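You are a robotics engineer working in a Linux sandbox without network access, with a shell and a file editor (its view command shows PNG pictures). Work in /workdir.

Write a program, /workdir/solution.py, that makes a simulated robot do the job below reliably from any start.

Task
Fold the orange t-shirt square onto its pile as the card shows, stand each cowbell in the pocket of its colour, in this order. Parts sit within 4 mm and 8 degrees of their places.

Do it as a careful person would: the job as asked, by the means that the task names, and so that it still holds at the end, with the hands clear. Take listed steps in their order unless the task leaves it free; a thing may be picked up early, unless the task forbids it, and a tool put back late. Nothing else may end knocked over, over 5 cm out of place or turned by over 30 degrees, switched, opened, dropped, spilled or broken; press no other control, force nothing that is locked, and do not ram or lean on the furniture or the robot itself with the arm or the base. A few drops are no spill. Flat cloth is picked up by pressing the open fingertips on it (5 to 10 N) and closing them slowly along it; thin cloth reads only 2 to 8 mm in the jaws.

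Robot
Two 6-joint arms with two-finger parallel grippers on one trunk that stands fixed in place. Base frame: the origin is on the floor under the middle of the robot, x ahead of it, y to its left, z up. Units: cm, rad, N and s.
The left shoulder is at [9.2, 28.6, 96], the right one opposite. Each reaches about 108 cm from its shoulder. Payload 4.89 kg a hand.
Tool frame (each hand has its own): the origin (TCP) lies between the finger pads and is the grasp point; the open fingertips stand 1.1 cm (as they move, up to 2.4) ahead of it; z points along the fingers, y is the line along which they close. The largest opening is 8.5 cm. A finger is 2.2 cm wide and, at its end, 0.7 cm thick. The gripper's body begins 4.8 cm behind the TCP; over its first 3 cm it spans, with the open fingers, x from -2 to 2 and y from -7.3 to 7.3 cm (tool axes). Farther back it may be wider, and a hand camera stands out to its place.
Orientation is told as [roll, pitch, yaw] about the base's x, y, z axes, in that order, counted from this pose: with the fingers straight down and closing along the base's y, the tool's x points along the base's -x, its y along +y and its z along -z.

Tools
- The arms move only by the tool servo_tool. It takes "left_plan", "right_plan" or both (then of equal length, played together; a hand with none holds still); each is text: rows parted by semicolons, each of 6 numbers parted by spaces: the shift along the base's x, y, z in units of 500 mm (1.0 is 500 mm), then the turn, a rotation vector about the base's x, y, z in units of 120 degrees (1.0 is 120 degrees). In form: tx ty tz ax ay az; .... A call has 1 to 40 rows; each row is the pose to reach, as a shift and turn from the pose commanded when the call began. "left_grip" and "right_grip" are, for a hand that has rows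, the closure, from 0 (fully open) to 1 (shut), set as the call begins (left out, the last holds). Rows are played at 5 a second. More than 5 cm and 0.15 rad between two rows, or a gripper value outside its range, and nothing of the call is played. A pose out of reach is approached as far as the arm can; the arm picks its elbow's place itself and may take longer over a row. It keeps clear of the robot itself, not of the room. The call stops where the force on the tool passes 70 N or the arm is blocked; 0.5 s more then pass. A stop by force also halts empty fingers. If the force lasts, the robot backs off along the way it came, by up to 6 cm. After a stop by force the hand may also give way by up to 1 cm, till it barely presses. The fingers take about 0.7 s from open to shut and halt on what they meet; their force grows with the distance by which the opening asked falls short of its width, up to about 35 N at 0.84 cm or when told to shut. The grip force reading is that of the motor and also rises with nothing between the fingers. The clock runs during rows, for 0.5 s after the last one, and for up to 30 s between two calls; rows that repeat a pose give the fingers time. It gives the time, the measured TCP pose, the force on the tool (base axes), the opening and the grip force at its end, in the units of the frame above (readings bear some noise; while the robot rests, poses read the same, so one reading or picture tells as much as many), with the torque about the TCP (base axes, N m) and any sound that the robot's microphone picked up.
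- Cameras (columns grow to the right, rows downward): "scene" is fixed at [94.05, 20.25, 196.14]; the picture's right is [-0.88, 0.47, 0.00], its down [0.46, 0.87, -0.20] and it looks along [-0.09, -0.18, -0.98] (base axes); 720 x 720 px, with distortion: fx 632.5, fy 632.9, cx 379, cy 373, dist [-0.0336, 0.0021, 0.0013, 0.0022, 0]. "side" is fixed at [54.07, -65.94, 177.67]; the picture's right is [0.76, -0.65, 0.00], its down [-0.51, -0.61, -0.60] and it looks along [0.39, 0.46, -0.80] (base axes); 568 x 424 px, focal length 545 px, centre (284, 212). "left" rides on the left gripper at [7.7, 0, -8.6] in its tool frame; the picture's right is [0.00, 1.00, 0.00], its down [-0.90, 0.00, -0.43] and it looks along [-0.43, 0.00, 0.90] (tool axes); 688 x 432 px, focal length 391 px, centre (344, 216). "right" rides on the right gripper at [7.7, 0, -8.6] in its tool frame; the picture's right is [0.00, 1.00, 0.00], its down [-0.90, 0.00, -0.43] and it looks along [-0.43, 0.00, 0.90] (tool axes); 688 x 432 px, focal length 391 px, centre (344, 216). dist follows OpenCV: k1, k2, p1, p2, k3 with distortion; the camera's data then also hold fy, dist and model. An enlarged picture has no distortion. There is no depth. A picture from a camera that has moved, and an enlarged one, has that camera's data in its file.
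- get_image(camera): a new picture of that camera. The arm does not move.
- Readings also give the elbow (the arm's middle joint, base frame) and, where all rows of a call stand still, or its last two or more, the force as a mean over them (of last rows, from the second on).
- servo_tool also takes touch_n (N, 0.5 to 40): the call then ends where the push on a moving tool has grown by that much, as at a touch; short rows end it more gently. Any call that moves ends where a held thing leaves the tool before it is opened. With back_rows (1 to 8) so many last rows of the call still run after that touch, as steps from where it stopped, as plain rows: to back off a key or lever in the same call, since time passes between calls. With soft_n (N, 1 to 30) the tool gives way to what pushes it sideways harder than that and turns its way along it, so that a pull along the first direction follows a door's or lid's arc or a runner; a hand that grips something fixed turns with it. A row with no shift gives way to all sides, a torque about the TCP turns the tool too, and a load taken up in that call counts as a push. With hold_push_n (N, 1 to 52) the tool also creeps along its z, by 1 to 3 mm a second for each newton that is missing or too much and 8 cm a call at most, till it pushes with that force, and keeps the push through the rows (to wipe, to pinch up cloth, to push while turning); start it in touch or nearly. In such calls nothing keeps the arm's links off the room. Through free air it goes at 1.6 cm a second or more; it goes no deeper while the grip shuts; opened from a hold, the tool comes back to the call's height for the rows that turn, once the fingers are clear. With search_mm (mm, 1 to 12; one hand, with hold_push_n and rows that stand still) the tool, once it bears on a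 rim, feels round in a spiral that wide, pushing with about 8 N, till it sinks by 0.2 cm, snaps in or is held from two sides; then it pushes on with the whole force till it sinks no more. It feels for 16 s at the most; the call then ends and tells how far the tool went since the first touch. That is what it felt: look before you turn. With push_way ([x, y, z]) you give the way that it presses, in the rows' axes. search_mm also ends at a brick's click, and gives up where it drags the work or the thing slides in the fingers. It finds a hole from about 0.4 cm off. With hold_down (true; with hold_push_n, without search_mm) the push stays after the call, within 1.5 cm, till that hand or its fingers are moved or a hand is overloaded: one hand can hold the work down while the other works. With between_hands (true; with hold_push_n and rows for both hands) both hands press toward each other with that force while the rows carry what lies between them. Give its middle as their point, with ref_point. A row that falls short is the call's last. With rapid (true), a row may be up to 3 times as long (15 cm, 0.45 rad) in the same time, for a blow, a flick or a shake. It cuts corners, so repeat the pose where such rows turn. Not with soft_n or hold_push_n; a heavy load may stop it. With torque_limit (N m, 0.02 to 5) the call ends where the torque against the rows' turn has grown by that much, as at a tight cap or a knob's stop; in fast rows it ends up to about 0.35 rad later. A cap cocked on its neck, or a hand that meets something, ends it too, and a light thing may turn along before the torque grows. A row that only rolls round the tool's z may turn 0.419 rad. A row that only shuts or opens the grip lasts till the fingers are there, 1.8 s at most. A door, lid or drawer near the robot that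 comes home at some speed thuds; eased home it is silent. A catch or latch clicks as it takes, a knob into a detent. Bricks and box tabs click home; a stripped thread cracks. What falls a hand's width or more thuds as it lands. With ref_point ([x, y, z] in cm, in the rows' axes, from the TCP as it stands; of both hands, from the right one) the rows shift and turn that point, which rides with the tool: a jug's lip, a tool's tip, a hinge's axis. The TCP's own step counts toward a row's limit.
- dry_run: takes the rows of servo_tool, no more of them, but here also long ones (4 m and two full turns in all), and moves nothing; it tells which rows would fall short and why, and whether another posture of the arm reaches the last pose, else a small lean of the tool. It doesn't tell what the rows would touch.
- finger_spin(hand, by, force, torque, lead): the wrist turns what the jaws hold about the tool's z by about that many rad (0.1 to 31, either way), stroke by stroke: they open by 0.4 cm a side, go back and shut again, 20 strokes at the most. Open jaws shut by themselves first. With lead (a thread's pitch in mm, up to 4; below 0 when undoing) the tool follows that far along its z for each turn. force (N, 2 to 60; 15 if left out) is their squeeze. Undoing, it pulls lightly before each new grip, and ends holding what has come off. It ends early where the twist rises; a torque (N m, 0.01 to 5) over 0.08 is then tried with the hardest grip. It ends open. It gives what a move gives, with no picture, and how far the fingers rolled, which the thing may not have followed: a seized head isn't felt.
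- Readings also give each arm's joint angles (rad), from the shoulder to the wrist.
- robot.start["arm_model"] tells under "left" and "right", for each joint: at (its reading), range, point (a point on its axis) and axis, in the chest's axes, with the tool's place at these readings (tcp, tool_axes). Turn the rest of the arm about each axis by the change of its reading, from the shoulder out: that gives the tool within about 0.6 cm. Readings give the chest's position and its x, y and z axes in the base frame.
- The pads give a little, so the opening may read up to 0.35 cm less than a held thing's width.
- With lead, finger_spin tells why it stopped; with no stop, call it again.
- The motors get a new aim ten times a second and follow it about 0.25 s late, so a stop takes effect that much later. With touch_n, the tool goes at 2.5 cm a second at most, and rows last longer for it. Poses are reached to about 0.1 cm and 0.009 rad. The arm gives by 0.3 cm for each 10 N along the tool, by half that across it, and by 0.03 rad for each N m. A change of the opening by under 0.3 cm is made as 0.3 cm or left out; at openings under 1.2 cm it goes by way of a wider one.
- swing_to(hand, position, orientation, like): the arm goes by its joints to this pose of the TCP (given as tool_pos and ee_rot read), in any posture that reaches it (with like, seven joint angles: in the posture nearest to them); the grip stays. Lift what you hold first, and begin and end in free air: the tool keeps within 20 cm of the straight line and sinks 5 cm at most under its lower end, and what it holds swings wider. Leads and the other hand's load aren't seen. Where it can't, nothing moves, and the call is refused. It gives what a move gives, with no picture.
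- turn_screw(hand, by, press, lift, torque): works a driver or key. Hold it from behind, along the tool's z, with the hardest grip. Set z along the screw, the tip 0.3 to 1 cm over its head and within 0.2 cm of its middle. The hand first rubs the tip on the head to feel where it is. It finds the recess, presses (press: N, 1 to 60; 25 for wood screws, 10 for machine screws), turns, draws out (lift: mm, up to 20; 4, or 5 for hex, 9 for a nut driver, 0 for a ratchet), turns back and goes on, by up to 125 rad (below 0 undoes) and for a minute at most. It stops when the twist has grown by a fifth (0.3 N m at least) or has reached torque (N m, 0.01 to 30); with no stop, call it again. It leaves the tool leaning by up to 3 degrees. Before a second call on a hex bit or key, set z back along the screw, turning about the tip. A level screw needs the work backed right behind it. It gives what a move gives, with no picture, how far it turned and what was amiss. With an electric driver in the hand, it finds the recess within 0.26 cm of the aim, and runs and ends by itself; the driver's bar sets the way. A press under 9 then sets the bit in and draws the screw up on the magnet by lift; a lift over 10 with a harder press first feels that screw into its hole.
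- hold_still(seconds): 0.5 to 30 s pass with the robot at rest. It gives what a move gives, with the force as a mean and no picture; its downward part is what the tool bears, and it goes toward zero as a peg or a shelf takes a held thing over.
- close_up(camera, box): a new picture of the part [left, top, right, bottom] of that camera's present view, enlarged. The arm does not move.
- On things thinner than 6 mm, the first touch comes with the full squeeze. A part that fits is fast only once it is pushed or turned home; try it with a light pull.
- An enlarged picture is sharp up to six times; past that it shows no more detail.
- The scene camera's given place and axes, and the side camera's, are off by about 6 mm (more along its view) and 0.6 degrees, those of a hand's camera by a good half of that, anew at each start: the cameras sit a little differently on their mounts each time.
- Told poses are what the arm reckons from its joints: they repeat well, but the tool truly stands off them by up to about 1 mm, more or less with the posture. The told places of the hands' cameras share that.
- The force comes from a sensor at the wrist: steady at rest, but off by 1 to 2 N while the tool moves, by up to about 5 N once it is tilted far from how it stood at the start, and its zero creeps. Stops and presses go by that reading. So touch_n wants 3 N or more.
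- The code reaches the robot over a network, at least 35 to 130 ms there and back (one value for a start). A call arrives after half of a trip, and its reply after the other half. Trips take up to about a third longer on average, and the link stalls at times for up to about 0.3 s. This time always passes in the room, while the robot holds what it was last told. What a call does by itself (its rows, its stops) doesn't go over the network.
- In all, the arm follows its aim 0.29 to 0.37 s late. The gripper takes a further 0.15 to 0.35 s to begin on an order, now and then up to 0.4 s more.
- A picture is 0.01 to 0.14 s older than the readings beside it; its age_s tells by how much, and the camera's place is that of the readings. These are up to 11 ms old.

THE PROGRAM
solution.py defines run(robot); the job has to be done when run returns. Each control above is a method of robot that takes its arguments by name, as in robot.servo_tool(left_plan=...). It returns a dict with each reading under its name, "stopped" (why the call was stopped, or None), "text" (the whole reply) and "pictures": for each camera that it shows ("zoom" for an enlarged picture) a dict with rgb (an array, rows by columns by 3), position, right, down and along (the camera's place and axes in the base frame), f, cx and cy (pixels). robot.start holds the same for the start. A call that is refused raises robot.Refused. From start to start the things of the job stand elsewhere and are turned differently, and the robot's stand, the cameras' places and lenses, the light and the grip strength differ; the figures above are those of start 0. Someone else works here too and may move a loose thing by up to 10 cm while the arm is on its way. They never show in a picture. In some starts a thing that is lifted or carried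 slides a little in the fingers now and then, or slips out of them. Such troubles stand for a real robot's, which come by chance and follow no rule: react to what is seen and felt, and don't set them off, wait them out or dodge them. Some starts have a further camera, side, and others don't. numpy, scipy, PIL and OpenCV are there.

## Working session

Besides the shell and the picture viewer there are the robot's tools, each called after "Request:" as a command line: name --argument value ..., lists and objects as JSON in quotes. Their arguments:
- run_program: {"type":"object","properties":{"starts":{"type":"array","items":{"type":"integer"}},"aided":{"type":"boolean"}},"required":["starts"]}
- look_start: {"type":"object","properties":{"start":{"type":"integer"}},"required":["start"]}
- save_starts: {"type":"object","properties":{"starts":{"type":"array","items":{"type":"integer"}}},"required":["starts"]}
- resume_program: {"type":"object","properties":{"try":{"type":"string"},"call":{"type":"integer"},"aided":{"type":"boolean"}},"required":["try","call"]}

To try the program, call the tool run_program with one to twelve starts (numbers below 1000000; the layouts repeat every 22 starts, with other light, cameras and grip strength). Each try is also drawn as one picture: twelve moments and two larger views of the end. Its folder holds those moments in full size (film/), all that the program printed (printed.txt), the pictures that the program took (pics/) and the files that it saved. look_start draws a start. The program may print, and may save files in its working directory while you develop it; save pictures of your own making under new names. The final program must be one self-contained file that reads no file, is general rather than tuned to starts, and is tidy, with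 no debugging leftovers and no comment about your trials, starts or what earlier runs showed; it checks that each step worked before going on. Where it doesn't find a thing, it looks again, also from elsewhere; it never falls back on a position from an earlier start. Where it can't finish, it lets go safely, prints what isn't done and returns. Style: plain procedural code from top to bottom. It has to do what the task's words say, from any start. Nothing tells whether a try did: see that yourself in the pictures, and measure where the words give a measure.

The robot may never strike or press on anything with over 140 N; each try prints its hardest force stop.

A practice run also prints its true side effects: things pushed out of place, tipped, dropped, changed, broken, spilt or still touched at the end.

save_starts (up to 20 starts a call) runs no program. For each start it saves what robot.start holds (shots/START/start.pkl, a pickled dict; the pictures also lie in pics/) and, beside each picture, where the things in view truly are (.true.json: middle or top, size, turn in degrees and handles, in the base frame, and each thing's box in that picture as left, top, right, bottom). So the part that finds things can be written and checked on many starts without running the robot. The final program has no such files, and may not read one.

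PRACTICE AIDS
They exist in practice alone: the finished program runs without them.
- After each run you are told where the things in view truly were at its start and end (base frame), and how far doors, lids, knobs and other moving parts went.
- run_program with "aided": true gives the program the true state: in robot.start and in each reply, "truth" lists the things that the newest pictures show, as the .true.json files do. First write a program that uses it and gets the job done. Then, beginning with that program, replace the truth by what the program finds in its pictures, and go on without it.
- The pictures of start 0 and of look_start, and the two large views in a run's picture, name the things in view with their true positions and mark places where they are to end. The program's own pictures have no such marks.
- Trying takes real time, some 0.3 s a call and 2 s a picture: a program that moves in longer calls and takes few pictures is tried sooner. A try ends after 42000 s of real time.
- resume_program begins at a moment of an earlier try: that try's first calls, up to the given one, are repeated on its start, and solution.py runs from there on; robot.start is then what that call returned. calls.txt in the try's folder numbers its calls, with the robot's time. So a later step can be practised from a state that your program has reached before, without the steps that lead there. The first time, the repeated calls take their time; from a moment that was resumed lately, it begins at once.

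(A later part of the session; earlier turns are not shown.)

```bash
cd /workdir; cat exp/e6.py; cat mont.py lg.py dev_util.py
```

```text
def tl(yaw,fwd,inw=0,toward=0): return ori(0,fwd,0)@R0.T@ori(yaw,inw,toward)
def W(h): return S['r'][h+'_gripper_width']
def offhand(h): return [back(h,4,2),back(h,4,8)]
def look(name,c,z=74.4,half=30,off=offhand):
    path('look',left=off('left')+[(np.array([c[0]-8,c[1],112.]),ori(0,-5))],right=off('right')+[(np.array([52,-50,102.]),ori(0))],left_grip=G(3),right_grip=G(3))
    grip('left',0,1)
    P=sil(pic('left'),c,z,half,name); sh(); move(left=S['left'][0]+[0,7,0],tag='stereo'); pic('left'); return P
def edge(P,axis,sign,lo,hi):
    o=1-axis; T=np.arange(lo,hi,1.); V=[sign*np.max(sign*P[np.abs(P[:,o]-t)<.3,axis]) for t in T]
    return np.poly1d(np.polyfit(T,V,1))
def run(robot):
    init(robot); k=(which()//22)%12; y0=-2; xe=54; print('variant',k)
    try: body(robot,k,y0,xe)
    except Exception:
        import traceback; print(traceback.format_exc())
def up(h): return [(S[h][0]+UP*2,S[h][1])]
def sweep(hs,d,w=3.5,dist=3):
    release(w,hs); path('sweep',step=1.5,**{h:[(S[h][0]+np.array([d[0],d[1],0])*dist,S[h][1])] for h in hs})
def pileview(name,z):
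    move(right=(np.array([64,-38,108.]),ori(0,-10)),right_grip=0,tag='pv'); P=sil(pic('right'),(68,-39),z,18,name); sh()
    move(right=S['right'][0]+[0,-6,0],tag='stereo'); pic('right'); return P
def rect(P):
    (cx,cy),(a,b),ang=cv2.minAreaRect(P.astype(np.float32)); q=(ang+45)%90-45
    if abs(q-ang)%180>45: a,b=b,a
    return np.array([cx,cy]),q,a,b
def body(robot,k,y0,xe):
    if k in(1,5,9):
        p=np.array([62,-38.]); R=ori(0,[0,40,40][k//4],0); move(right=at(p,88,R),right_grip=[1,1,G(6)][k//4]); w=[0,0,6][k//4]
        move(right=at(p,79,R,w)); move(right=at(p,77,R,w),n=10,touch_n=3,tag='press'); move(right=S['right'][0]-UP*.1,tag='press')
        move(right=S['right'][0]+[0,-3.5,0],n=8,tag='dragpile'); move(right=S['right'][0]+UP*12); pic('scene');pic('side'); print([t for t in S['truth'] if 'folded' in t['name']])
    P=pileview('pile',77.3); pc,ang,a,b=rect(P); print('pile',pc,a,b,ang)
    if MOCK: pc=np.array([68,-38.]); ang=9
    shift_bell('red',(91,42))
    stage1(y0,xe)
    C,N=oc()
    if MOCK: C=np.array([[57.7,14,],[57.4,-17],[78,-23],[76,19]]); N=np.array([86.4,-2])
    ws=4.5; w=3.5; sl=15
    ps=N+[-2.4-(sl-13.2)*0.6-1.6,sl]; ss=sl-ws/2
    ph=C[0]+[-0.6,0.0]+[1.8,-(w/2-1)]; sh_=16.25-(w-1)
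    Rh=ori(0,33,0); Rs=ori(0,12,0); T=45
    path('over',left=[at(ph,83,Rh,w)],right=[at(ps,83,Rs,ws)],left_grip=G(w),right_grip=G(ws))
    path('down',step=3,hold=1,left=[at(ph,75.7,Rh,w),at(ph,74.2,Rh,w)],right=[at(ps,75.7,Rs,ws),at(ps,74.0,Rs,ws)])
    move(n=4,tag='shut',left=at(ph,74.15,Rh),right=at(ps,73.95,Rs),left_grip=1,right_grip=1)
    if not MOCK and min(W('left'),W('right'))<.1: return print('EMPTY')
    def two(x,z,half,fwd,dx=0,dz=0): return at((x,y0+2+half),z,tl(-90,fwd)),at((x+dx,y0+2-half),z+dz,tl(-90,fwd))
    m=(ph+ps)/2
    L=[(at(ph,84,Rh),at(ps,84,Rs))]
    for f,z,half in((0.25,97,15),(0.6,110,16.5),(1,118,17)):
        a=np.radians(180-90*f); c=m*(1-f)+np.array([72,y0+2])*f; u=np.array([np.cos(a),np.sin(a)])
        L.append((at(c+half*u,z,ori(-90*f,25*(1-f),0)),at(c-half*u,z,ori(-90*f,20*(1-f),45))))
    if go(L,'lift2',step=4.2)['stopped']: return
    go([two(72,118,22,0)],'stretch',touch_n=3); half=(tip('left')[1]-tip('right')[1])/2-0.5
    if MOCK: half=20
    print('half',half); zoom('side',[72,0,100],32)
    xc=65; dx=sh_-ss; xl=xc-sh_
    if go([two(88,117,half,55,dx),two(89,108.5,half,55,dx),two(72,91,half,T,dx),two(xl+4,78,half,T,dx),two(xl,75.3,half,T,dx)],'lay2',step=4)['stopped']: return
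    def fold(f,hgt):
        out=[]
        for s in(sh_,ss):
            r=s-8.6; out.append((xc-8.6-r*np.cos(f*np.pi),75+hgt*r*np.sin(f*np.pi)+0.3*f))
        return two(out[0][0],out[0][1],half,T-(T+40)*f,out[1][0]-out[0][0],out[1][1]-out[0][1])
    go([fold(f,0.7) for f in(.25,.5,.75,1)],'fold1',step=2,hold=1)
    release(3.0)
    try: P=look('fold1',(70,y0))
    except Exception:
        if not MOCK: raise
    if MOCK: P=sil(load_pic('064_zoom.png'.replace('064','048')),(70,y0))
    # far fold
    yh,yc=P[:,1].max(),P[:,1].min(); near=edge(P,0,-1,yc+9,yh-3); far=edge(P,0,1,yc+24,yh-3)
    neck=P[P[:,1]<yc+1.2,0]; xn=(neck.max()+neck.min())/2
    hem=edge(P,1,1,near(yh)+2,far(yh)-2); xh=far(yh); sv=P[P[:,0]>P[:,0].max()-.4].mean(0)
    print('near',near.c,'far',far.c,'hem',hem.c,'yc',yc,'neck',xn,neck.max()-neck.min(),'sleeve',sv)
    crease=lambda y:near(y)+17.7
    w=3.5; mh=msl='xxy'[k%3]
    if mh=='x': ph=np.array([xh+1-w/2,hem(xh)-1.3]); Rh=ori(-90); th=45
    else: ph=np.array([xh-1.3,hem(xh)+1-w/2]); Rh=ori(-160,20,20); th=20
    if msl=='x': ps=sv+[1-w/2,0]; Rs=ori(90); ts=45
    else: ps=sv+[-1.4,0]; Rs=ori(170,22,-10); ts=20
    if mh=='y': move(left=(np.array([72,25,100.]),ori(-90)),right=(np.array([70,-25,100.]),ori(90)))
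    pinch(w,left=(ph,Rh),right=(ps,Rs))
    def fold2(f,hgt):
        out=[]
        for p,R,e,t in((ph,Rh,xh,th),(ps,Rs,sv[0],ts)):
            x1=2*crease(p[1])-e+1.9; r=(p[0]-x1)/2
            out.append(at((x1+r+r*np.cos(f*np.pi),p[1]),74.5+hgt*r*np.sin(f*np.pi)+0.9*f,tl(0,t*f)@R0.T@R))
        return tuple(out)
    if go([fold2(f,0.7) for f in(.15,.3,.5,.7,.85,1)],'fold2',step=3,hold=1)['stopped']: return
    release(3.0)
    if mh=='y': path('off',left=offhand('left')+[(np.array([65,20,95.]),ori(-80))],right=offhand('right')+[(np.array([60,-25,95.]),ori(85))])
    try: P=look('fold2',(66,y0),74.6)
    except Exception:
        if not MOCK: raise
    if MOCK: P=sil(load_pic('064_zoom.png'),(70,y0))
    # hem to collar
    yh,yc=P[:,1].max(),P[:,1].min(); near=edge(P,0,-1,yc+9,yh-3); far=edge(P,0,1,yc+9,yh-3); mid=(near+far)/2
    hem=edge(P,1,1,near(yh)+2,far(yh)-2); yh=hem(mid(yh)); L=yh-yc; travel=2*(L-21.7)-1.1
    print('strip',near.c,far.c,'L',L,'width',far(yh)-near(yh),far(yc)-near(yc))
    H=[10,14][k%2]; w=3.5; SW=(k//2)%2
    def arc(p,R,f,t,dx=0):
        y1=yh-travel+2.4; y=p[1]+(y1-p[1])*f; z=74.3+2*f+H*np.sin(np.pi*f)**.8
        return at((p[0]+mid(y)-mid(p[1]),y),z,Rot.from_euler('x',t*min(1,2*f),degrees=True).as_matrix()@R)
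    Fs=(.04,.12,.25,.5,.75,.88,.96,.9999); d=6
    pr=np.array([mid(yh)+d,hem(mid(yh)+d)+1-w/2]); pl=np.array([mid(yh)-d,hem(mid(yh)-d)+1-w/2]); Rr=ori(160,12,-20); Rl=ori(0,36,0)
    move(right=(np.array([72,-12,100.]),ori(90)),left=(np.array([56,30,97.]),ori(0,33,0)))
    pinch(w,z=dict(left=74.45,right=74.35),left=(pl,Rl),right=(pr,Rr))
    if path('fold3',step=3,hold=1,left=[arc(pl,Rl,f,5) for f in Fs],right=[arc(pr,Rr,f,30) for f in Fs])['stopped']: return
    if SW: sweep(('left','right'),(0,-1))
    else: release(3.0)
    path('off',left=offhand('left')+[(np.array([55,-5,100.]),ori(0))],right=offhand('right')+[(np.array([66,-40,100.]),ori(90))])
    try: P=look('fold3',(66,-11),75,20,up)
    except Exception:
        if not MOCK: raise
    if MOCK: P=P[P[:,1]<0]; P=np.vstack([P,np.stack([np.arange(56,75,.1),np.zeros(190)],1)])
    yF,yc=P[:,1].max(),P[:,1].min(); near=edge(P,0,-1,yc+5,yF-2); far=edge(P,0,1,yc+5,yF-2); mid=(near+far)/2
    Fe=edge(P,1,1,near(yF)+2,far(yF)-2); xm=mid(yF); yF=Fe(xm); print('packet',yF-yc,far(yF)-near(yF),far(yc+3)-near(yc+3))
    # turn over
    w=[5,6.5][(k//3)%2]; d=6.5; e=lambda x:P[np.abs(P[:,0]-x)<1.1,1].min()
    xm=mid(yc); ye=min(e(xm+d),e(xm-d),yc+1.2); pr=np.array([xm+d,ye-.6+w/2]); pl=np.array([xm-d,ye-.6+w/2])
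    move(right=(np.array([72,-35,98.]),ori(90)),left=(np.array([56,-10,97.]),ori(0,33,0)))
    pinch(w,z=dict(left=74.7,right=74.5),left=(pl,Rl),right=(pr,Rr))
    hang=yF-(ye-.6+w); m=(pl+pr)/2; print('hang',hang)
    def hold(c,z,a,f=0,tz=0):
        u=np.array([np.cos(np.radians(a)),np.sin(np.radians(a))]); Q=Rot.from_euler('z',a,degrees=True).as_matrix(); ax=np.array([*u,0])
        Tq=Rot.from_rotvec(ax*np.radians(tz)).as_matrix()
        return at(c-d*u,z,Tq@Q@ori(0,36-16*f,0)),at(c+d*u,z,Tq@Q@ori(160+15*f,12-32*f,-20+20*f))
    u=np.array([np.cos(np.radians(ang)),np.sin(np.radians(ang))]); v=np.array([-u[1],u[0]])
    direct=k in(0,7); D=0 if direct else [26,36][k%2]; zt=78.2 if direct else 74
    c=pc+v*D; c[0]=max(c[0],67.5); Fp=c-u*10.9
    r=go([hold(m+[0,.5],77,0),hold(m+[0,hang*.5],75+hang*.75,0),hold(m+[0,hang*.9],77+hang,0),hold(m+[0,hang*.9],83+hang,0,.3)],'lift4',step=3.5)
    if r['stopped']: return
    sh(); zoom('side',[*m,90],20); a=ang-90; tz=0
    go([hold((m+[0,hang*.9]+Fp)/2,83+hang,a/2,.7),hold(Fp-u*1.5,zt+3+hang,a,1)],'turn',step=3.5,hold=2); pic('scene'); pic('side')
    r=go([hold(Fp-u*.5,zt+hang+.5,a,1),hold(Fp+u*hang*.5,zt+1+hang*.6,a,1,tz),hold(Fp+u*(hang+.5),zt+3.5,a,1,tz),hold(Fp+u*(hang+1.5),zt+1.3,a,1,tz)],'lay4',step=2,hold=1)
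    pic('left'); pic('right')
    if SW or k>7: sweep(('left','right'),u,3.5,3.5)
    else: release(3.5)
    path('off',left=offhand('left')+[(np.array([62,c[1]+20,100.]),ori(-45))],right=offhand('right')+[(np.array([66,-45,100.]),ori(45))])
    if not direct:
        try: P=look('turned',c,75,20,up)
        except Exception:
            if not MOCK: raise
        c1,a1,l1,w1=rect(P); print('turned',c1,a1,l1,w1,'want',c,ang)
        if MOCK: c1,a1,l1,w1=c,ang,22,18
        u1=np.array([np.cos(np.radians(a1)),np.sin(np.radians(a1))]); v1=np.array([-u1[1],u1[0]])
        w={1:5.5,2:7,3:5.5,4:7,5:8.4,6:4.5,8:5.5,9:7,10:8.4,11:7}[k]; Hh={1:7,2:7,3:11,4:11,5:9,6:7,8:9,9:6,10:6,11:9}[k]; along=[0,2][(k//4)%2]
        p=c1+u1*along-v1*(w1/2+.8-w/2); R=ori(a1); move(left=(np.array([52,20,100.]),ori(0)))
        pinch(w,z=dict(right=74.6),right=(p,R))
        body_=w1+.8-w; q=pc+u*along+v*(w1/2-body_); Rt=lambda t:ori(ang,t,ang+90)
        path('drag',step=2.5,hold=1,right=[at(p+v1*.5,76.5,R),at(p+v1*1.5,74+Hh*.8,Rt(15)),at(p-v*3,74+Hh,Rt(35)),at(pc+u*along+v*9,75.5+Hh,Rt(45))]); snap('mid',pc+v*9,22,78)
        path('drag',step=2,hold=1,right=[at(q+v*5,78+Hh*.5,Rt(45)),at(q+v*1,80.5,Rt(45)),at(q,79.6,Rt(45))]); pic('right'); snap('held',pc,18,79)
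        play({'right':[(S['right'][0]+UP*.1*(i+1),S['right'][1]) for i in range(3)]},'open',right_grip=G(3.5))
        path('off',step=2.5,right=[(S['right'][0]-np.array([*v,0])*(w-1),S['right'][1]),(S['right'][0]-np.array([*v,0])*w+UP*10,S['right'][1])])
    move(left=(np.array([pc[0],pc[1]+42,90.]),ori(-90,50,-90)),right=(np.array([60,-45,105.]),ori(0)),left_grip=0); pic('left')
    print('top',rect(pileview('top',78.5))); print([t for t in S['truth'] if 'folded' in t['name']])
    # pat
    R=ori(ang); wp=8.4
    for s_ in(7,0,-7.5):
        q=pc+u*s_; path('pat',step=3,right=[at(q,86,R,wp),at(q,79.3,R,wp),at(q,79.3,R,wp)],right_grip=G(wp)); move(right=at(q,86,R,wp))
    print('patted',rect(pileview('patted',78.5))); pic('left')
def load_pic(n):
    p='/workdir/runs/006_start5/pics/'+n; c=json.load(open(p.replace('.png','.json'))); c['rgb']=cv2.imread(p)[...,::-1].copy(); return c
import sys,glob
from dev_util import *
# usage: mont.py ncols height file...
n=int(sys.argv[1]); H=int(sys.argv[2]); ims=[]
for f in sys.argv[3:]:
    im=cv2.imread(f)[...,::-1]; k=H/max(im.shape[:2]); im=cv2.resize(im,None,fx=k,fy=k,interpolation=cv2.INTER_AREA).copy()
    cv2.putText(im,f.replace('runs/','').replace('pics/','').replace('.png','').replace('.jpg','').replace('start',''),(3,14),0,0.5,(255,255,0),1); ims.append(im)
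save('/workdir/tmp/a.jpg',tile(ims,n))
import sys,re
pat=sys.argv[1]
for f in sys.argv[2:]:
    print('==',f)
    for l in open(f+'/log.txt'):
        if re.search(pat,l):
            l=l.replace('stop=None','').replace(' []','').replace(', ',',').rstrip()
            print(l[:230])
import json,pickle,glob,numpy as np,cv2
def load(s):
    d=pickle.load(open(f'/workdir/shots/{s}/start.pkl','rb'))
    T={}
    for f in glob.glob(f'/workdir/shots/{s}/pics/*.true.json'):
        for t in json.load(open(f))['things']: T[t['name']]=t
    return d,T
def project(cam,P):
    P=np.asarray(P,float); q=P-np.asarray(cam['position'])
    z=q@np.asarray(cam['along']); z=np.where(z>1e-3,z,np.nan)
    x=q@np.asarray(cam['right'])/z; y=q@np.asarray(cam['down'])/z
    if cam.get('dist') is not None:
        k1,k2,p1,p2,k3=cam['dist']; r2=x*x+y*y; g=1+k1*r2+k2*r2*r2+k3*r2**3
        x,y=x*g+2*p1*x*y+p2*(r2+2*x*x),y*g+p1*(r2+2*y*y)+2*p2*x*y
    return np.stack([cam['f']*x+cam['cx'],cam.get('fy',cam['f'])*y+cam['cy']],-1)
def ortho(cam,z=74,x0=20,x1=150,y0=-120,y1=90,res=3):
    xs=x1-(np.arange(int((x1-x0)*res))+.5)/res; ys=y1-(np.arange(int((y1-y0)*res))+.5)/res
    X,Y=np.meshgrid(xs,ys,indexing='ij')
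    uv=np.nan_to_num(project(cam,np.stack([X,Y,np.full_like(X,z)],-1)),nan=-10).astype(np.float32)-0.5
    return cv2.remap(cam['rgb'],uv[...,0],uv[...,1],cv2.INTER_LINEAR)
def loadpic(p):
    c=json.load(open(p.replace('.png','.json'))); c['rgb']=cv2.imread(p)[...,::-1].copy(); return c
def save(p,im): cv2.imwrite(p,np.ascontiguousarray(im[...,::-1]))
def tile(ims,n):
    h=max(i.shape[0] for i in ims); w=max(i.shape[1] for i in ims)
    W=np.zeros((h*((len(ims)+n-1)//n),w*n,3),np.uint8)
    for k,i in enumerate(ims): W[(k//n)*h:(k//n)*h+i.shape[0],(k%n)*w:(k%n)*w+i.shape[1]]=i
    return W
```

```bash
cd /workdir; ls runs/008_start533 runs/008_start555; python3 mont.py 4 420 runs/008_start*/s0*_fold3.jpg
```

```text
runs/008_start533:
calls.txt
film
film.png
log.txt
pics
printed.txt
s01_pile.jpg
s02_lay1.jpg
s03_fold1.jpg
s04_fold2.jpg
s05_fold3.jpg
s06_top.jpg
s07_patted.jpg
solution.py

runs/008_start555:
calls.txt
film
film.png
log.txt
pics
printed.txt
s01_pile.jpg
s02_lay1.jpg
s03_fold1.jpg
s04_fold2.jpg
s05_fold3.jpg
s06_turned.jpg
s07_mid.jpg
s08_held.jpg
s09_top.jpg
s10_patted.jpg
solution.py
```

View /workdir/tmp/a.jpg

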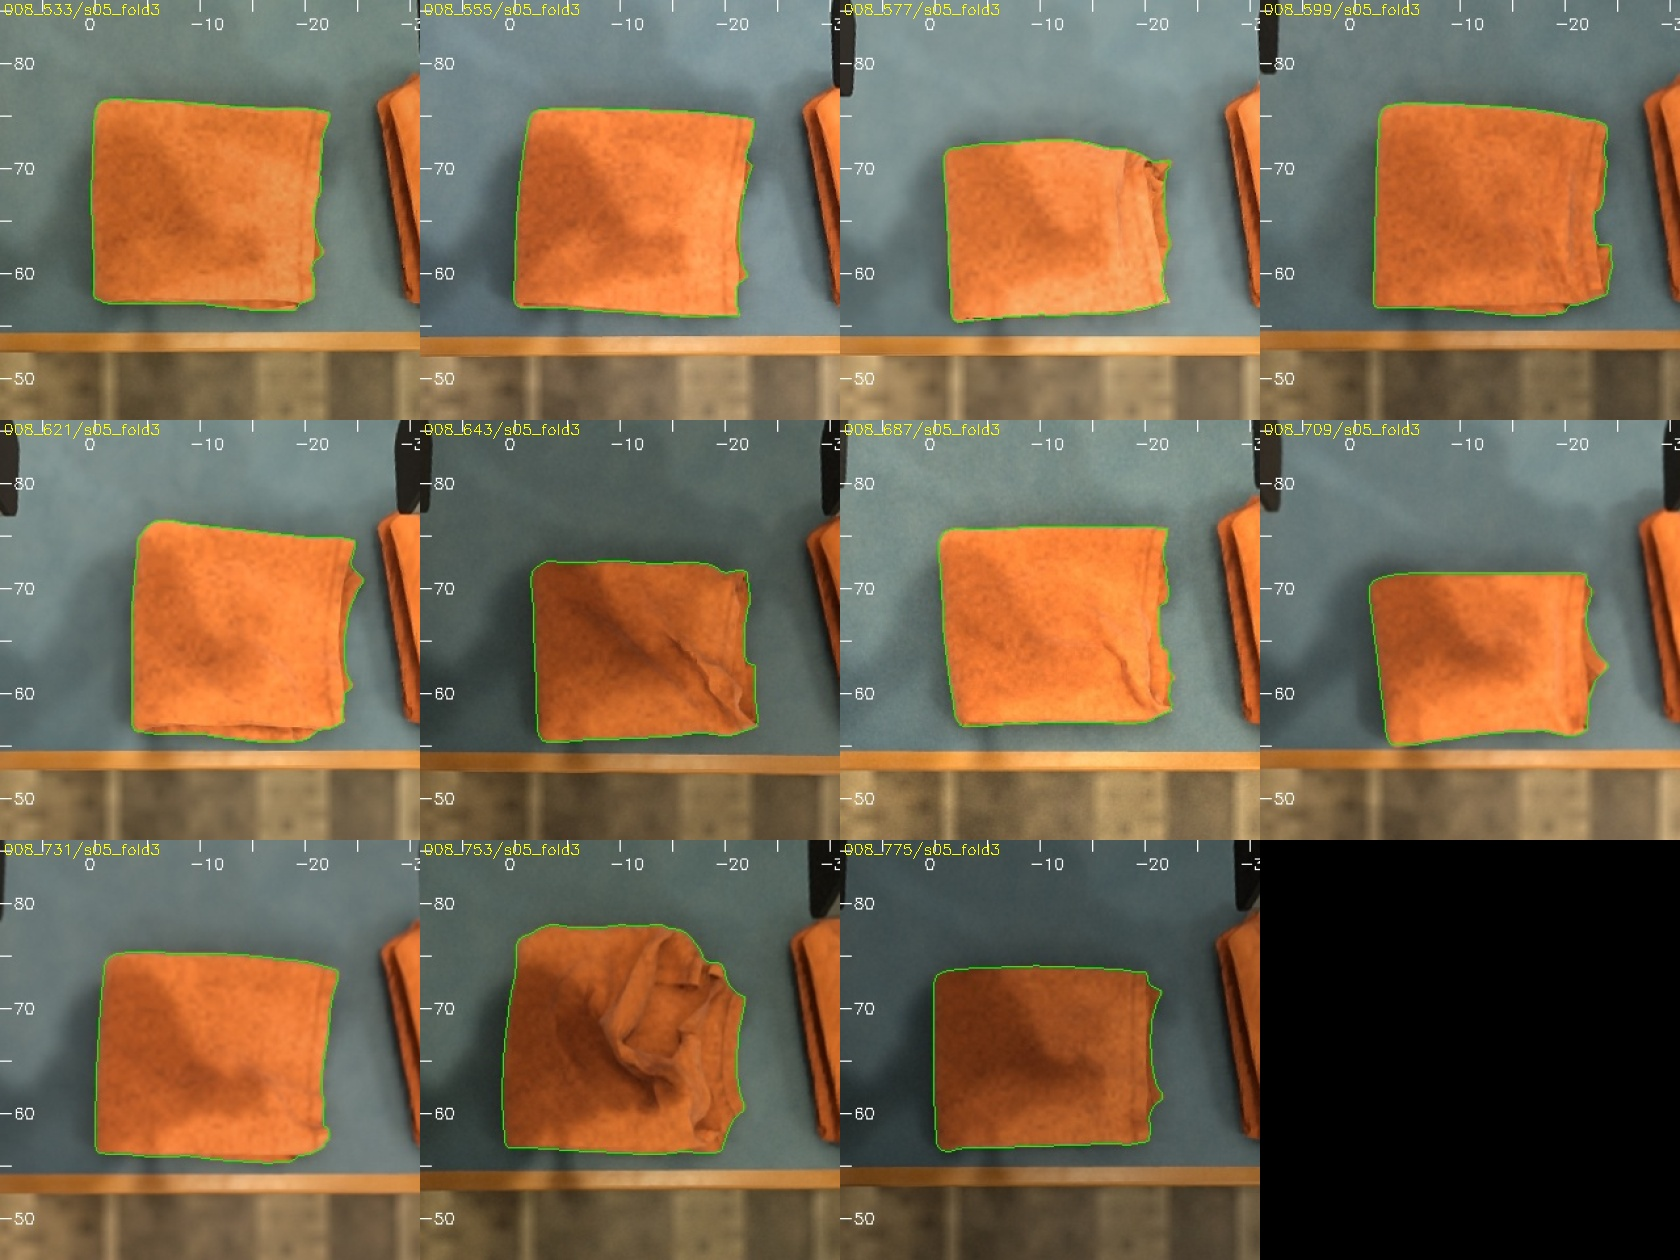

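```bash
cd /workdir; python3 mont.py 4 400 runs/008_start*/s0*_turned.jpg runs/008_start{533,687}/s0*_top.jpg; python3 lg.py '^shut|hang|lift4|^turn|^lay4|EMPTY|Trace' runs/008_start{533,555,709,643}
```

```text
== runs/008_start533
shut t=27.7 real=284  l [71.53,6.55,76.77] F[0.5,-1.1,4.8] w0.43 g20.7 r [79.79,-12.25,76.9] F[-0.4,1.7,5.8] w0.28 g20.4
shut t=48.9 real=838  l [59.69,9.83,76.78] F[1.5,-1.4,12.4] w0.28 g21.3 r [83.08,13.55,76.75] F[0.8,-2.1,7.2] w0.19 g21.0
shut t=81.5 real=1491  l [80.95,20.3,76.64] F[-0.6,0.1,3.2] w0.25 g20.8 r [89.29,-8.77,76.73] F[-0.8,-0.4,6.8] w0.28 g20.8
shut t=110.8 real=1984  l [58.28,20.71,76.86] F[1.5,-1.2,11.0] w0.15 g21.1 r [71.22,21.4,76.92] F[-0.8,-2.0,6.5] w0.25 g20.9
shut t=138.5 real=2475  l [58.05,-19.89,77.11] F[2.7,2.6,10.0] w0.4 g21.0 r [72.06,-19.66,77.17] F[2.4,1.9,10.8] w0.68 g11.9
hang 17.592602830510653
lift4 t=141.4 real=2626  l [58.09,-4.04,102.7] F[1.2,1.5,-1.4] w0.37 g20.6 r [72.24,-4.08,103.02] F[0.3,-0.3,-0.7] w0.53 g20.6
turn t=145.5 real=2803  l [54.12,-32.23,101.07] F[0.9,-1.3,-0.9] w0.37 g20.9 r [56.45,-46.67,101.05] F[0.3,1.3,-1.5] w0.47 g20.6
lay4 t=150.1 real=3001  l [74.31,-28.79,81.76] F[0.5,-0.9,-0.3] w0.37 g21.0 r [76.82,-43.39,81.82] F[-1.3,0.9,0.8] w0.47 g20.4
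== runs/008_start555
shut t=38.4 real=370  l [71.49,6.6,76.84] F[-0.4,-1.7,6.7] w0.43 g27.4 r [79.79,-12.2,76.94] F[-0.7,2.9,9.4] w0.23 g26.9
shut t=59.7 real=913  l [57.37,13.04,76.77] F[0.2,-2.8,14.1] w0.23 g27.5 r [83.75,13.85,76.83] F[2.0,-2.2,9.2] w0.23 g26.7
shut t=93.1 real=1556  l [81.54,18.27,76.7] F[-0.9,0.5,4.5] w0.23 g26.6 r [88.31,-9.83,76.82] F[-0.8,0.8,6.8] w0.23 g26.9
shut t=117.7 real=1933  l [57.76,20.64,76.86] F[-0.3,-2.2,14.3] w0.2 g27.0 r [70.74,19.71,76.96] F[-0.8,-1.3,6.6] w0.33 g26.5
shut t=147.6 real=2508  l [57.43,-20.69,77.19] F[1.6,2.1,14.0] w0.33 g26.4 r [71.55,-20.41,77.26] F[2.4,0.5,10.2] w0.69 g19.8
hang 17.795688835592834
lift4 t=151.1 real=2681  l [57.49,-4.61,102.86] F[0.1,0.2,-0.4] w0.26 g26.7 r [71.73,-4.66,103.21] F[0.9,-0.6,-0.5] w0.63 g19.2
turn t=154.9 real=2836  l [53.94,2.56,97.09] F[-0.5,0.0,0.3] w0.26 g26.9 r [56.57,-11.83,97.05] F[0.5,0.2,1.0] w0.59 g18.6
lay4 t=159.6 real=3033  l [74.38,6.27,77.58] F[-0.5,-0.3,0.8] w0.26 g27.3 r [77.09,-8.19,77.65] F[-0.3,-0.1,2.2] w0.59 g18.5
turned [68.12499237 -6.62918282] 0.0 26.124996185302734 31.499996185302734 want [67.5        -2.44168344] 10.304847717285156
shut t=184.3 real=3453  l [51.97,20.02,100.06] F[-0.1,0.4,0.0] w8.51 g0.1 r [68.16,-20.41,76.93] F[-0.1,0.2,2.0] w0.43 g4.1
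== runs/008_start709
shut t=30.9 real=404  l [71.51,6.54,76.83] F[1.1,-2.5,6.5] w0.57 g4.9 r [79.84,-12.27,76.87] F[-0.7,1.3,7.1] w0.24 g28.2
shut t=53.0 real=859  l [58.02,13.27,76.69] F[1.2,-2.7,14.8] w0.27 g27.5 r [83.6,13.29,76.78] F[2.1,0.2,8.3] w0.27 g27.8
shut t=88.5 real=1474  l [79.36,18.73,76.8] F[0.7,-1.0,11.0] w0.27 g27.8 r [86.13,-11.36,76.74] F[0.7,-0.3,9.4] w0.41 g27.9
shut t=116.5 real=1896  l [56.17,19.04,76.87] F[-0.7,-2.0,16.6] w0.27 g28.9 r [69.04,20.04,76.9] F[-0.5,-1.1,7.5] w0.27 g27.6
shut t=144.1 real=2355  l [56.4,-20.88,76.92] F[1.0,1.8,10.0] w0.43 g28.2 r [70.24,-20.79,76.71] F[0.5,0.4,0.0] w0.43 g25.9
hang 16.310795323988973
lift4 t=147.1 real=2532  l [56.47,-6.21,101.32] F[0.5,-0.1,1.3] w0.41 g28.1 r [70.56,-6.28,101.71] F[-0.2,0.3,-0.8] w0.43 g25.1
turn t=150.8 real=2717  l [54.11,-7.06,95.59] F[0.6,-2.5,0.5] w0.41 g27.9 r [56.46,-21.5,95.55] F[-0.5,0.7,0.6] w0.41 g24.4
lay4 t=155.2 real=2931  l [73.12,-3.82,77.64] F[0.6,-2.5,2.6] w0.41 g27.6 r [75.49,-18.28,77.5] F[-0.9,0.2,1.3] w0.41 g25.0
turned [ 71.08750916 -12.46555233] 26.56505012512207 21.80166244506836 16.099689483642578 want [ 67.5        -12.22804786] 9.582944869995117
shut t=177.0 real=3317  l [51.98,20.02,100.02] F[0.0,-0.3,0.0] w8.53 g0.1 r [73.81,-17.84,77.16] F[0.6,1.9,7.0] w0.57 g27.1
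== runs/008_start643
shut t=36.2 real=332  l [71.48,6.54,76.83] F[-0.3,-0.6,5.6] w0.4 g39.2 r [79.82,-12.27,76.91] F[-1.6,2.0,7.2] w0.23 g39.8
shut t=56.8 real=783  l [58.07,13.23,76.74] F[4.3,-1.8,13.7] w0.23 g39.7 r [83.92,13.68,76.76] F[0.6,-1.1,7.9] w0.17 g39.8
shut t=96.2 real=1517  l [79.19,18.7,76.87] F[1.3,-2.5,10.5] w0.23 g39.7 r [85.95,-9.81,76.81] F[0.9,0.4,7.2] w0.53 g4.6
shut t=123.5 real=1963  l [56.41,19.02,76.93] F[4.8,-2.1,14.9] w0.27 g40.1 r [69.26,20.13,76.9] F[-1.1,-1.1,5.9] w0.23 g39.7
shut t=151.2 real=2477  l [56.5,-20.58,76.9] F[1.9,0.2,7.7] w0.57 g27.9 r [70.31,-20.35,76.83] F[0.5,0.6,2.0] w0.61 g19.9
hang 15.385121140252977
lift4 t=154.2 real=2630  l [56.67,-6.66,100.48] F[2.5,0.8,0.4] w0.57 g27.2 r [70.71,-6.66,100.88] F[-1.1,0.0,0.2] w0.48 g39.8
turn t=157.5 real=2782  l [53.72,0.98,94.61] F[1.6,-2.2,0.6] w0.53 g25.5 r [56.95,-13.15,94.64] F[-1.1,2.9,0.2] w0.44 g39.8
lay4 t=161.6 real=2978  l [71.6,5.28,77.67] F[1.1,-1.7,2.5] w0.53 g25.7 r [74.84,-8.91,77.63] F[-1.6,3.0,1.6] w0.44 g39.8
turned [70.54426575 -3.39235687] 22.833654403686523 22.931743621826172 16.650070190429688 want [67.5        -3.21691951] 13.495734214782715
shut t=183.8 real=3460  l [52.02,19.98,100.06] F[-0.1,-0.2,0.2] w8.53 g0.0 r [74.34,-7.13,77.17] F[-0.4,-0.2,5.8] w0.92 g40.2
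```

View /workdir/tmp/a.jpg

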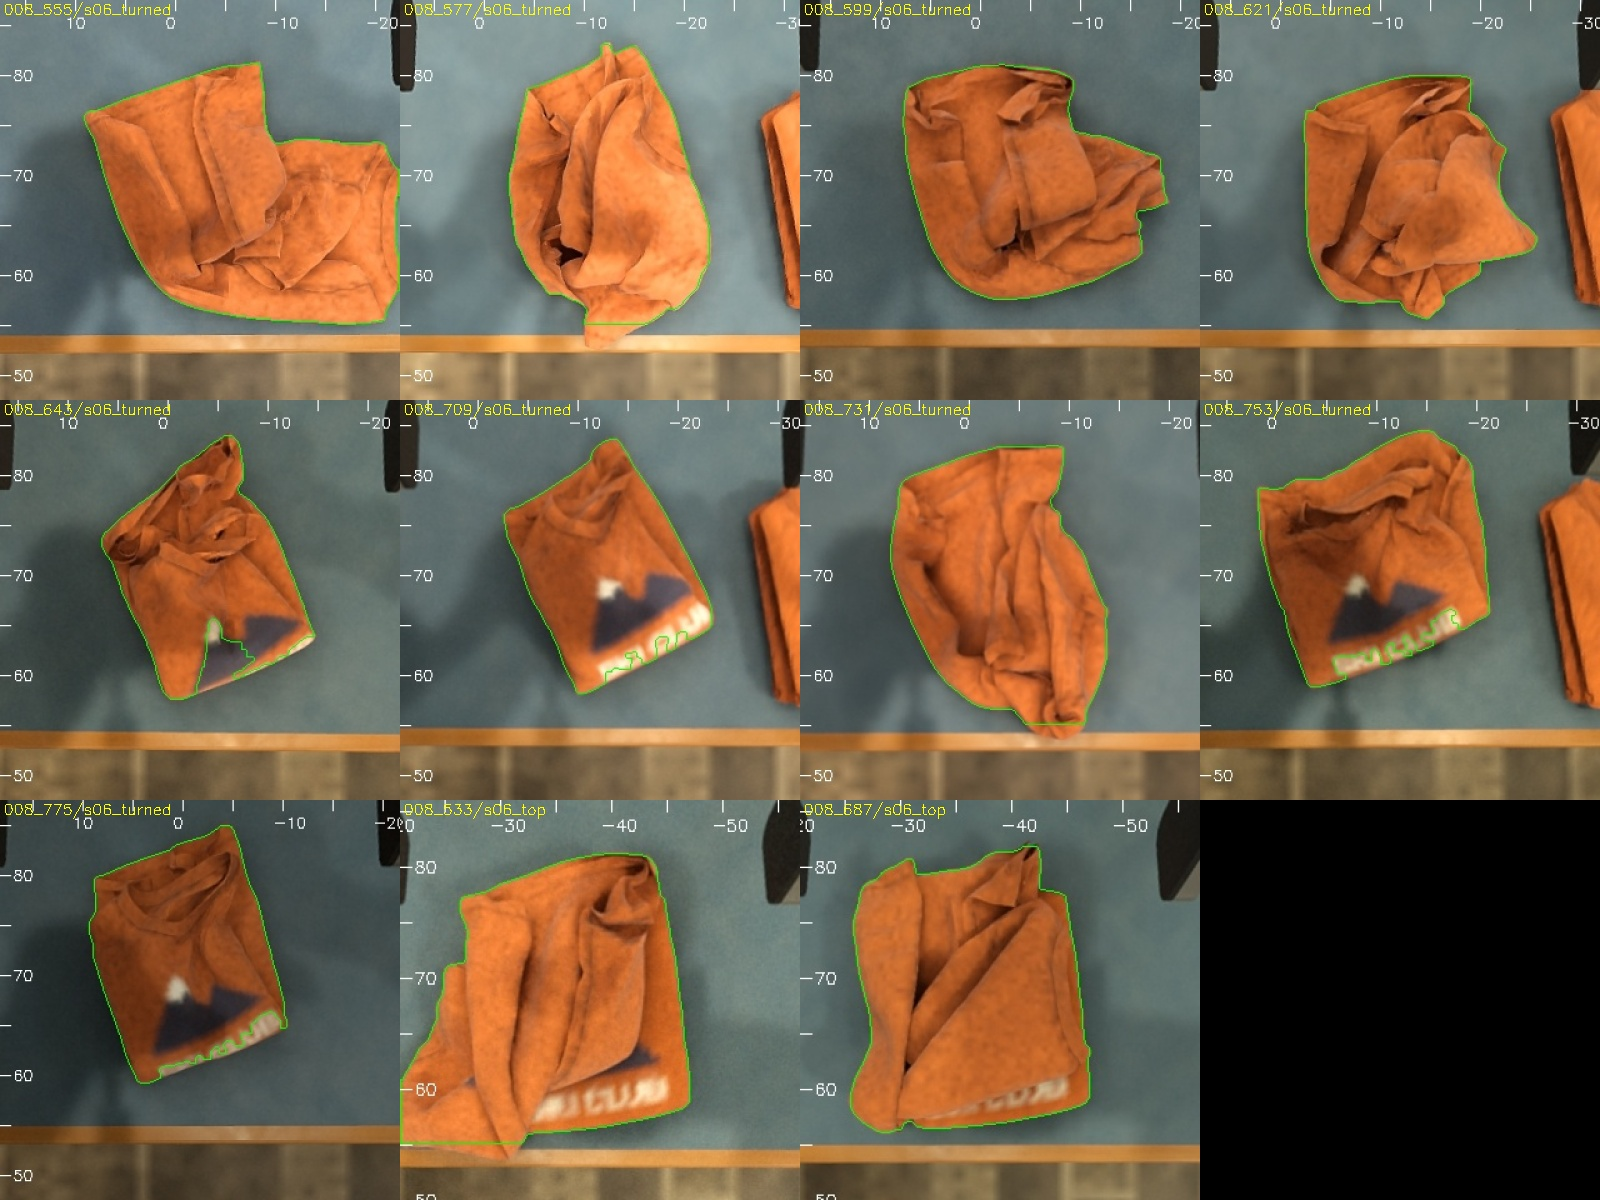

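```bash
cd /workdir; python3 mont.py 4 400 runs/008_start{709,775,643,753}/s{07_mid,08_held,09_top,10_patted}.jpg; python3 lg.py 'press|dragpile|folded|^pile' runs/008_start{555,643,731}; grep -h folded runs/008_start{555,643,731}/log.txt | cut -c1-900
```

```text
== runs/008_start555
press t=5.6 real=24 stop=stopped in row 6 (right hand): the force l [51.85,46.6,103.44] F[-0.2,-0.3,-0.3] w8.51 g0.1 r [62.01,-38.02,80.56] F[-0.2,-0.4,0.1] w0.0 g20.9
press t=6.6 real=32  l [51.85,46.6,103.44] F[-0.1,-0.2,-0.3] w8.51 g0.1 r [62.0,-38.02,80.46] F[0.1,-0.5,0.7] w0.0 g20.9
dragpile t=9.0 real=64  l [51.85,46.6,103.44] F[-0.1,-0.4,0.1] w8.51 g0.0 r [61.99,-41.46,80.51] F[0.6,0.6,1.3] w0.0 g21.1
[{'name': 'folded orange t-shirt','centre': [67.9,-38.1,77.1],'size': [18.9,22.9,2.1],'yaw': -80.0,'tilt': 0,'foot_top_z': [76.1,78.2]},{'name': 'folded orange t-shirt','centre': [69.0,-36.9,75.0],'size': [18.9,22.9,2.1],'yaw': -8
pile [ 67.45199585 -37.86100006] 21.924646377563477 18.190412521362305 10.304847717285156
[{'name': 'folded orange t-shirt','centre': [67.9,-38.1,77.1],'size': [18.9,22.9,2.1],'yaw': -80.0,'tilt': 0,'foot_top_z': [76.1,78.2]},{'name': 'folded orange t-shirt','centre': [69.0,-36.9,75.0],'size': [18.9,22.9,2.1],'yaw': -8
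== runs/008_start643
press t=5.0 real=18 stop=stopped in row 4 (right hand): the force l [52.03,38.42,102.93] F[-0.1,0.3,-0.1] w8.53 g0.0 r [60.45,-38.02,80.63] F[0.2,0.1,-1.1] w0.0 g29.7
press t=6.0 real=24  l [52.03,38.42,102.93] F[-0.3,0.7,0.2] w8.53 g0.1 r [60.45,-38.02,80.57] F[-0.1,0.0,-0.6] w0.0 g29.9
dragpile t=8.3 real=41  l [52.03,38.42,102.93] F[0.1,0.2,0.1] w8.53 g0.1 r [60.42,-41.52,80.49] F[-0.3,1.7,0.1] w0.0 g32.7
[{'name': 'folded orange t-shirt','centre': [67.8,-38.7,77.1],'size': [18.9,22.9,2.1],'yaw': -76.0,'tilt': 0,'foot_top_z': [76.1,78.2]},{'name': 'folded orange t-shirt','centre': [68.8,-37.4,75.0],'size': [18.9,22.9,2.1],'yaw': -7
pile [ 67.24848938 -38.22286224] 21.93219757080078 18.222537994384766 13.495734214782715
[{'name': 'folded orange t-shirt','centre': [68.8,-41.1,77.1],'size': [18.9,22.9,2.1],'yaw': -72.0,'tilt': 0,'foot_top_z': [76.1,78.2]},{'name': 'folded orange t-shirt','centre': [68.9,-37.6,75.0],'size': [18.9,22.9,2.1],'yaw': -7
== runs/008_start731
press t=5.2 real=17 stop=stopped in row 3 (right hand): the force l [55.57,43.05,104.52] F[0.4,-0.1,-0.6] w8.52 g0.1 r [60.77,-37.98,80.26] F[-0.1,0.6,-0.5] w6.05 g0.1
press t=6.0 real=22  l [55.56,43.06,104.52] F[0.6,0.1,-0.4] w8.52 g0.0 r [60.78,-37.98,80.22] F[-0.3,0.6,0.6] w6.05 g0.0
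dragpile t=8.3 real=34  l [55.56,43.05,104.52] F[0.4,0.3,-0.5] w8.52 g0.1 r [60.75,-41.46,80.15] F[-2.7,2.3,2.1] w6.05 g0.1
[{'name': 'folded orange t-shirt','centre': [67.8,-38.1,77.1],'size': [18.9,22.9,2.1],'yaw': -79.0,'tilt': 0,'foot_top_z': [76.1,78.2]},{'name': 'folded orange t-shirt','centre': [68.9,-36.9,75.0],'size': [18.9,22.9,2.1],'yaw': -8
pile [ 67.39888    -38.47285843] 22.303258895874023 18.4703311920166 10.669783592224121
[{'name': 'folded orange t-shirt','centre': [69.9,-42.8,77.1],'size': [18.9,22.9,2.1],'yaw': -57.0,'tilt': 0,'foot_top_z': [76.1,78.2]},{'name': 'folded orange t-shirt','centre': [68.9,-37.2,75.0],'size': [18.9,22.9,2.1],'yaw': -8
[{'name': 'folded orange t-shirt', 'centre': [67.9, -38.1, 77.1], 'size': [18.9, 22.9, 2.1], 'yaw': -80.0, 'tilt': 0, 'foot_top_z': [76.1, 78.2]}, {'name': 'folded orange t-shirt', 'centre': [69.0, -36.9, 75.0], 'size': [18.9, 22.9, 2.1], 'yaw': -83.0, 'tilt': 0, 'foot_top_z': [73.8, 76.2]}]
[{'name': 'folded orange t-shirt', 'centre': [67.9, -38.1, 77.1], 'size': [18.9, 22.9, 2.1], 'yaw': -80.0, 'tilt': 0, 'foot_top_z': [76.1, 78.2]}, {'name': 'folded orange t-shirt', 'centre': [69.0, -36.9, 75.0], 'size': [18.9, 22.9, 2.1], 'yaw': -83.0, 'tilt': 0, 'foot_top_z': [73.8, 76.2]}]
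[{'name': 'folded orange t-shirt', 'centre': [67.8, -38.7, 77.1], 'size': [18.9, 22.9, 2.1], 'yaw': -76.0, 'tilt': 0, 'foot_top_z': [76.1, 78.2]}, {'name': 'folded orange t-shirt', 'centre': [68.8, -37.4, 75.0], 'size': [18.9, 22.9, 2.1], 'yaw': -79.0, 'tilt': 0, 'foot_top_z': [73.8, 76.2]}]
[{'name': 'folded orange t-shirt', 'centre': [68.8, -41.1, 77.1], 'size': [18.9, 22.9, 2.1], 'yaw': -72.0, 'tilt': 0, 'foot_top_z': [76.1, 78.2]}, {'name': 'folded orange t-shirt', 'centre': [68.9, -37.6, 75.0], 'size': [18.9, 22.9, 2.1], 'yaw': -79.0, 'tilt': 0, 'foot_top_z': [73.8, 76.2]}]
[{'name': 'folded orange t-shirt', 'centre': [67.8, -38.1, 77.1], 'size': [18.9, 22.9, 2.1], 'yaw': -79.0, 'tilt': 0, 'foot_top_z': [76.1, 78.2]}, {'name': 'folded orange t-shirt', 'centre': [68.9, -36.9, 75.0], 'size': [18.9, 22.9, 2.1], 'yaw': -82.0, 'tilt': 0, 'foot_top_z': [73.8, 76.2]}]
[{'name': 'folded orange t-shirt', 'centre': [69.9, -42.8, 77.1], 'size': [18.9, 22.9, 2.1], 'yaw': -57.0, 'tilt': 0, 'foot_top_z': [76.1, 78.2]}, {'name': 'folded orange t-shirt', 'centre': [68.9, -37.2, 75.0], 'size': [18.9, 22.9, 2.1], 'yaw': -81.0, 'tilt': 0, 'foot_top_z': [73.8, 76.2]}]
```

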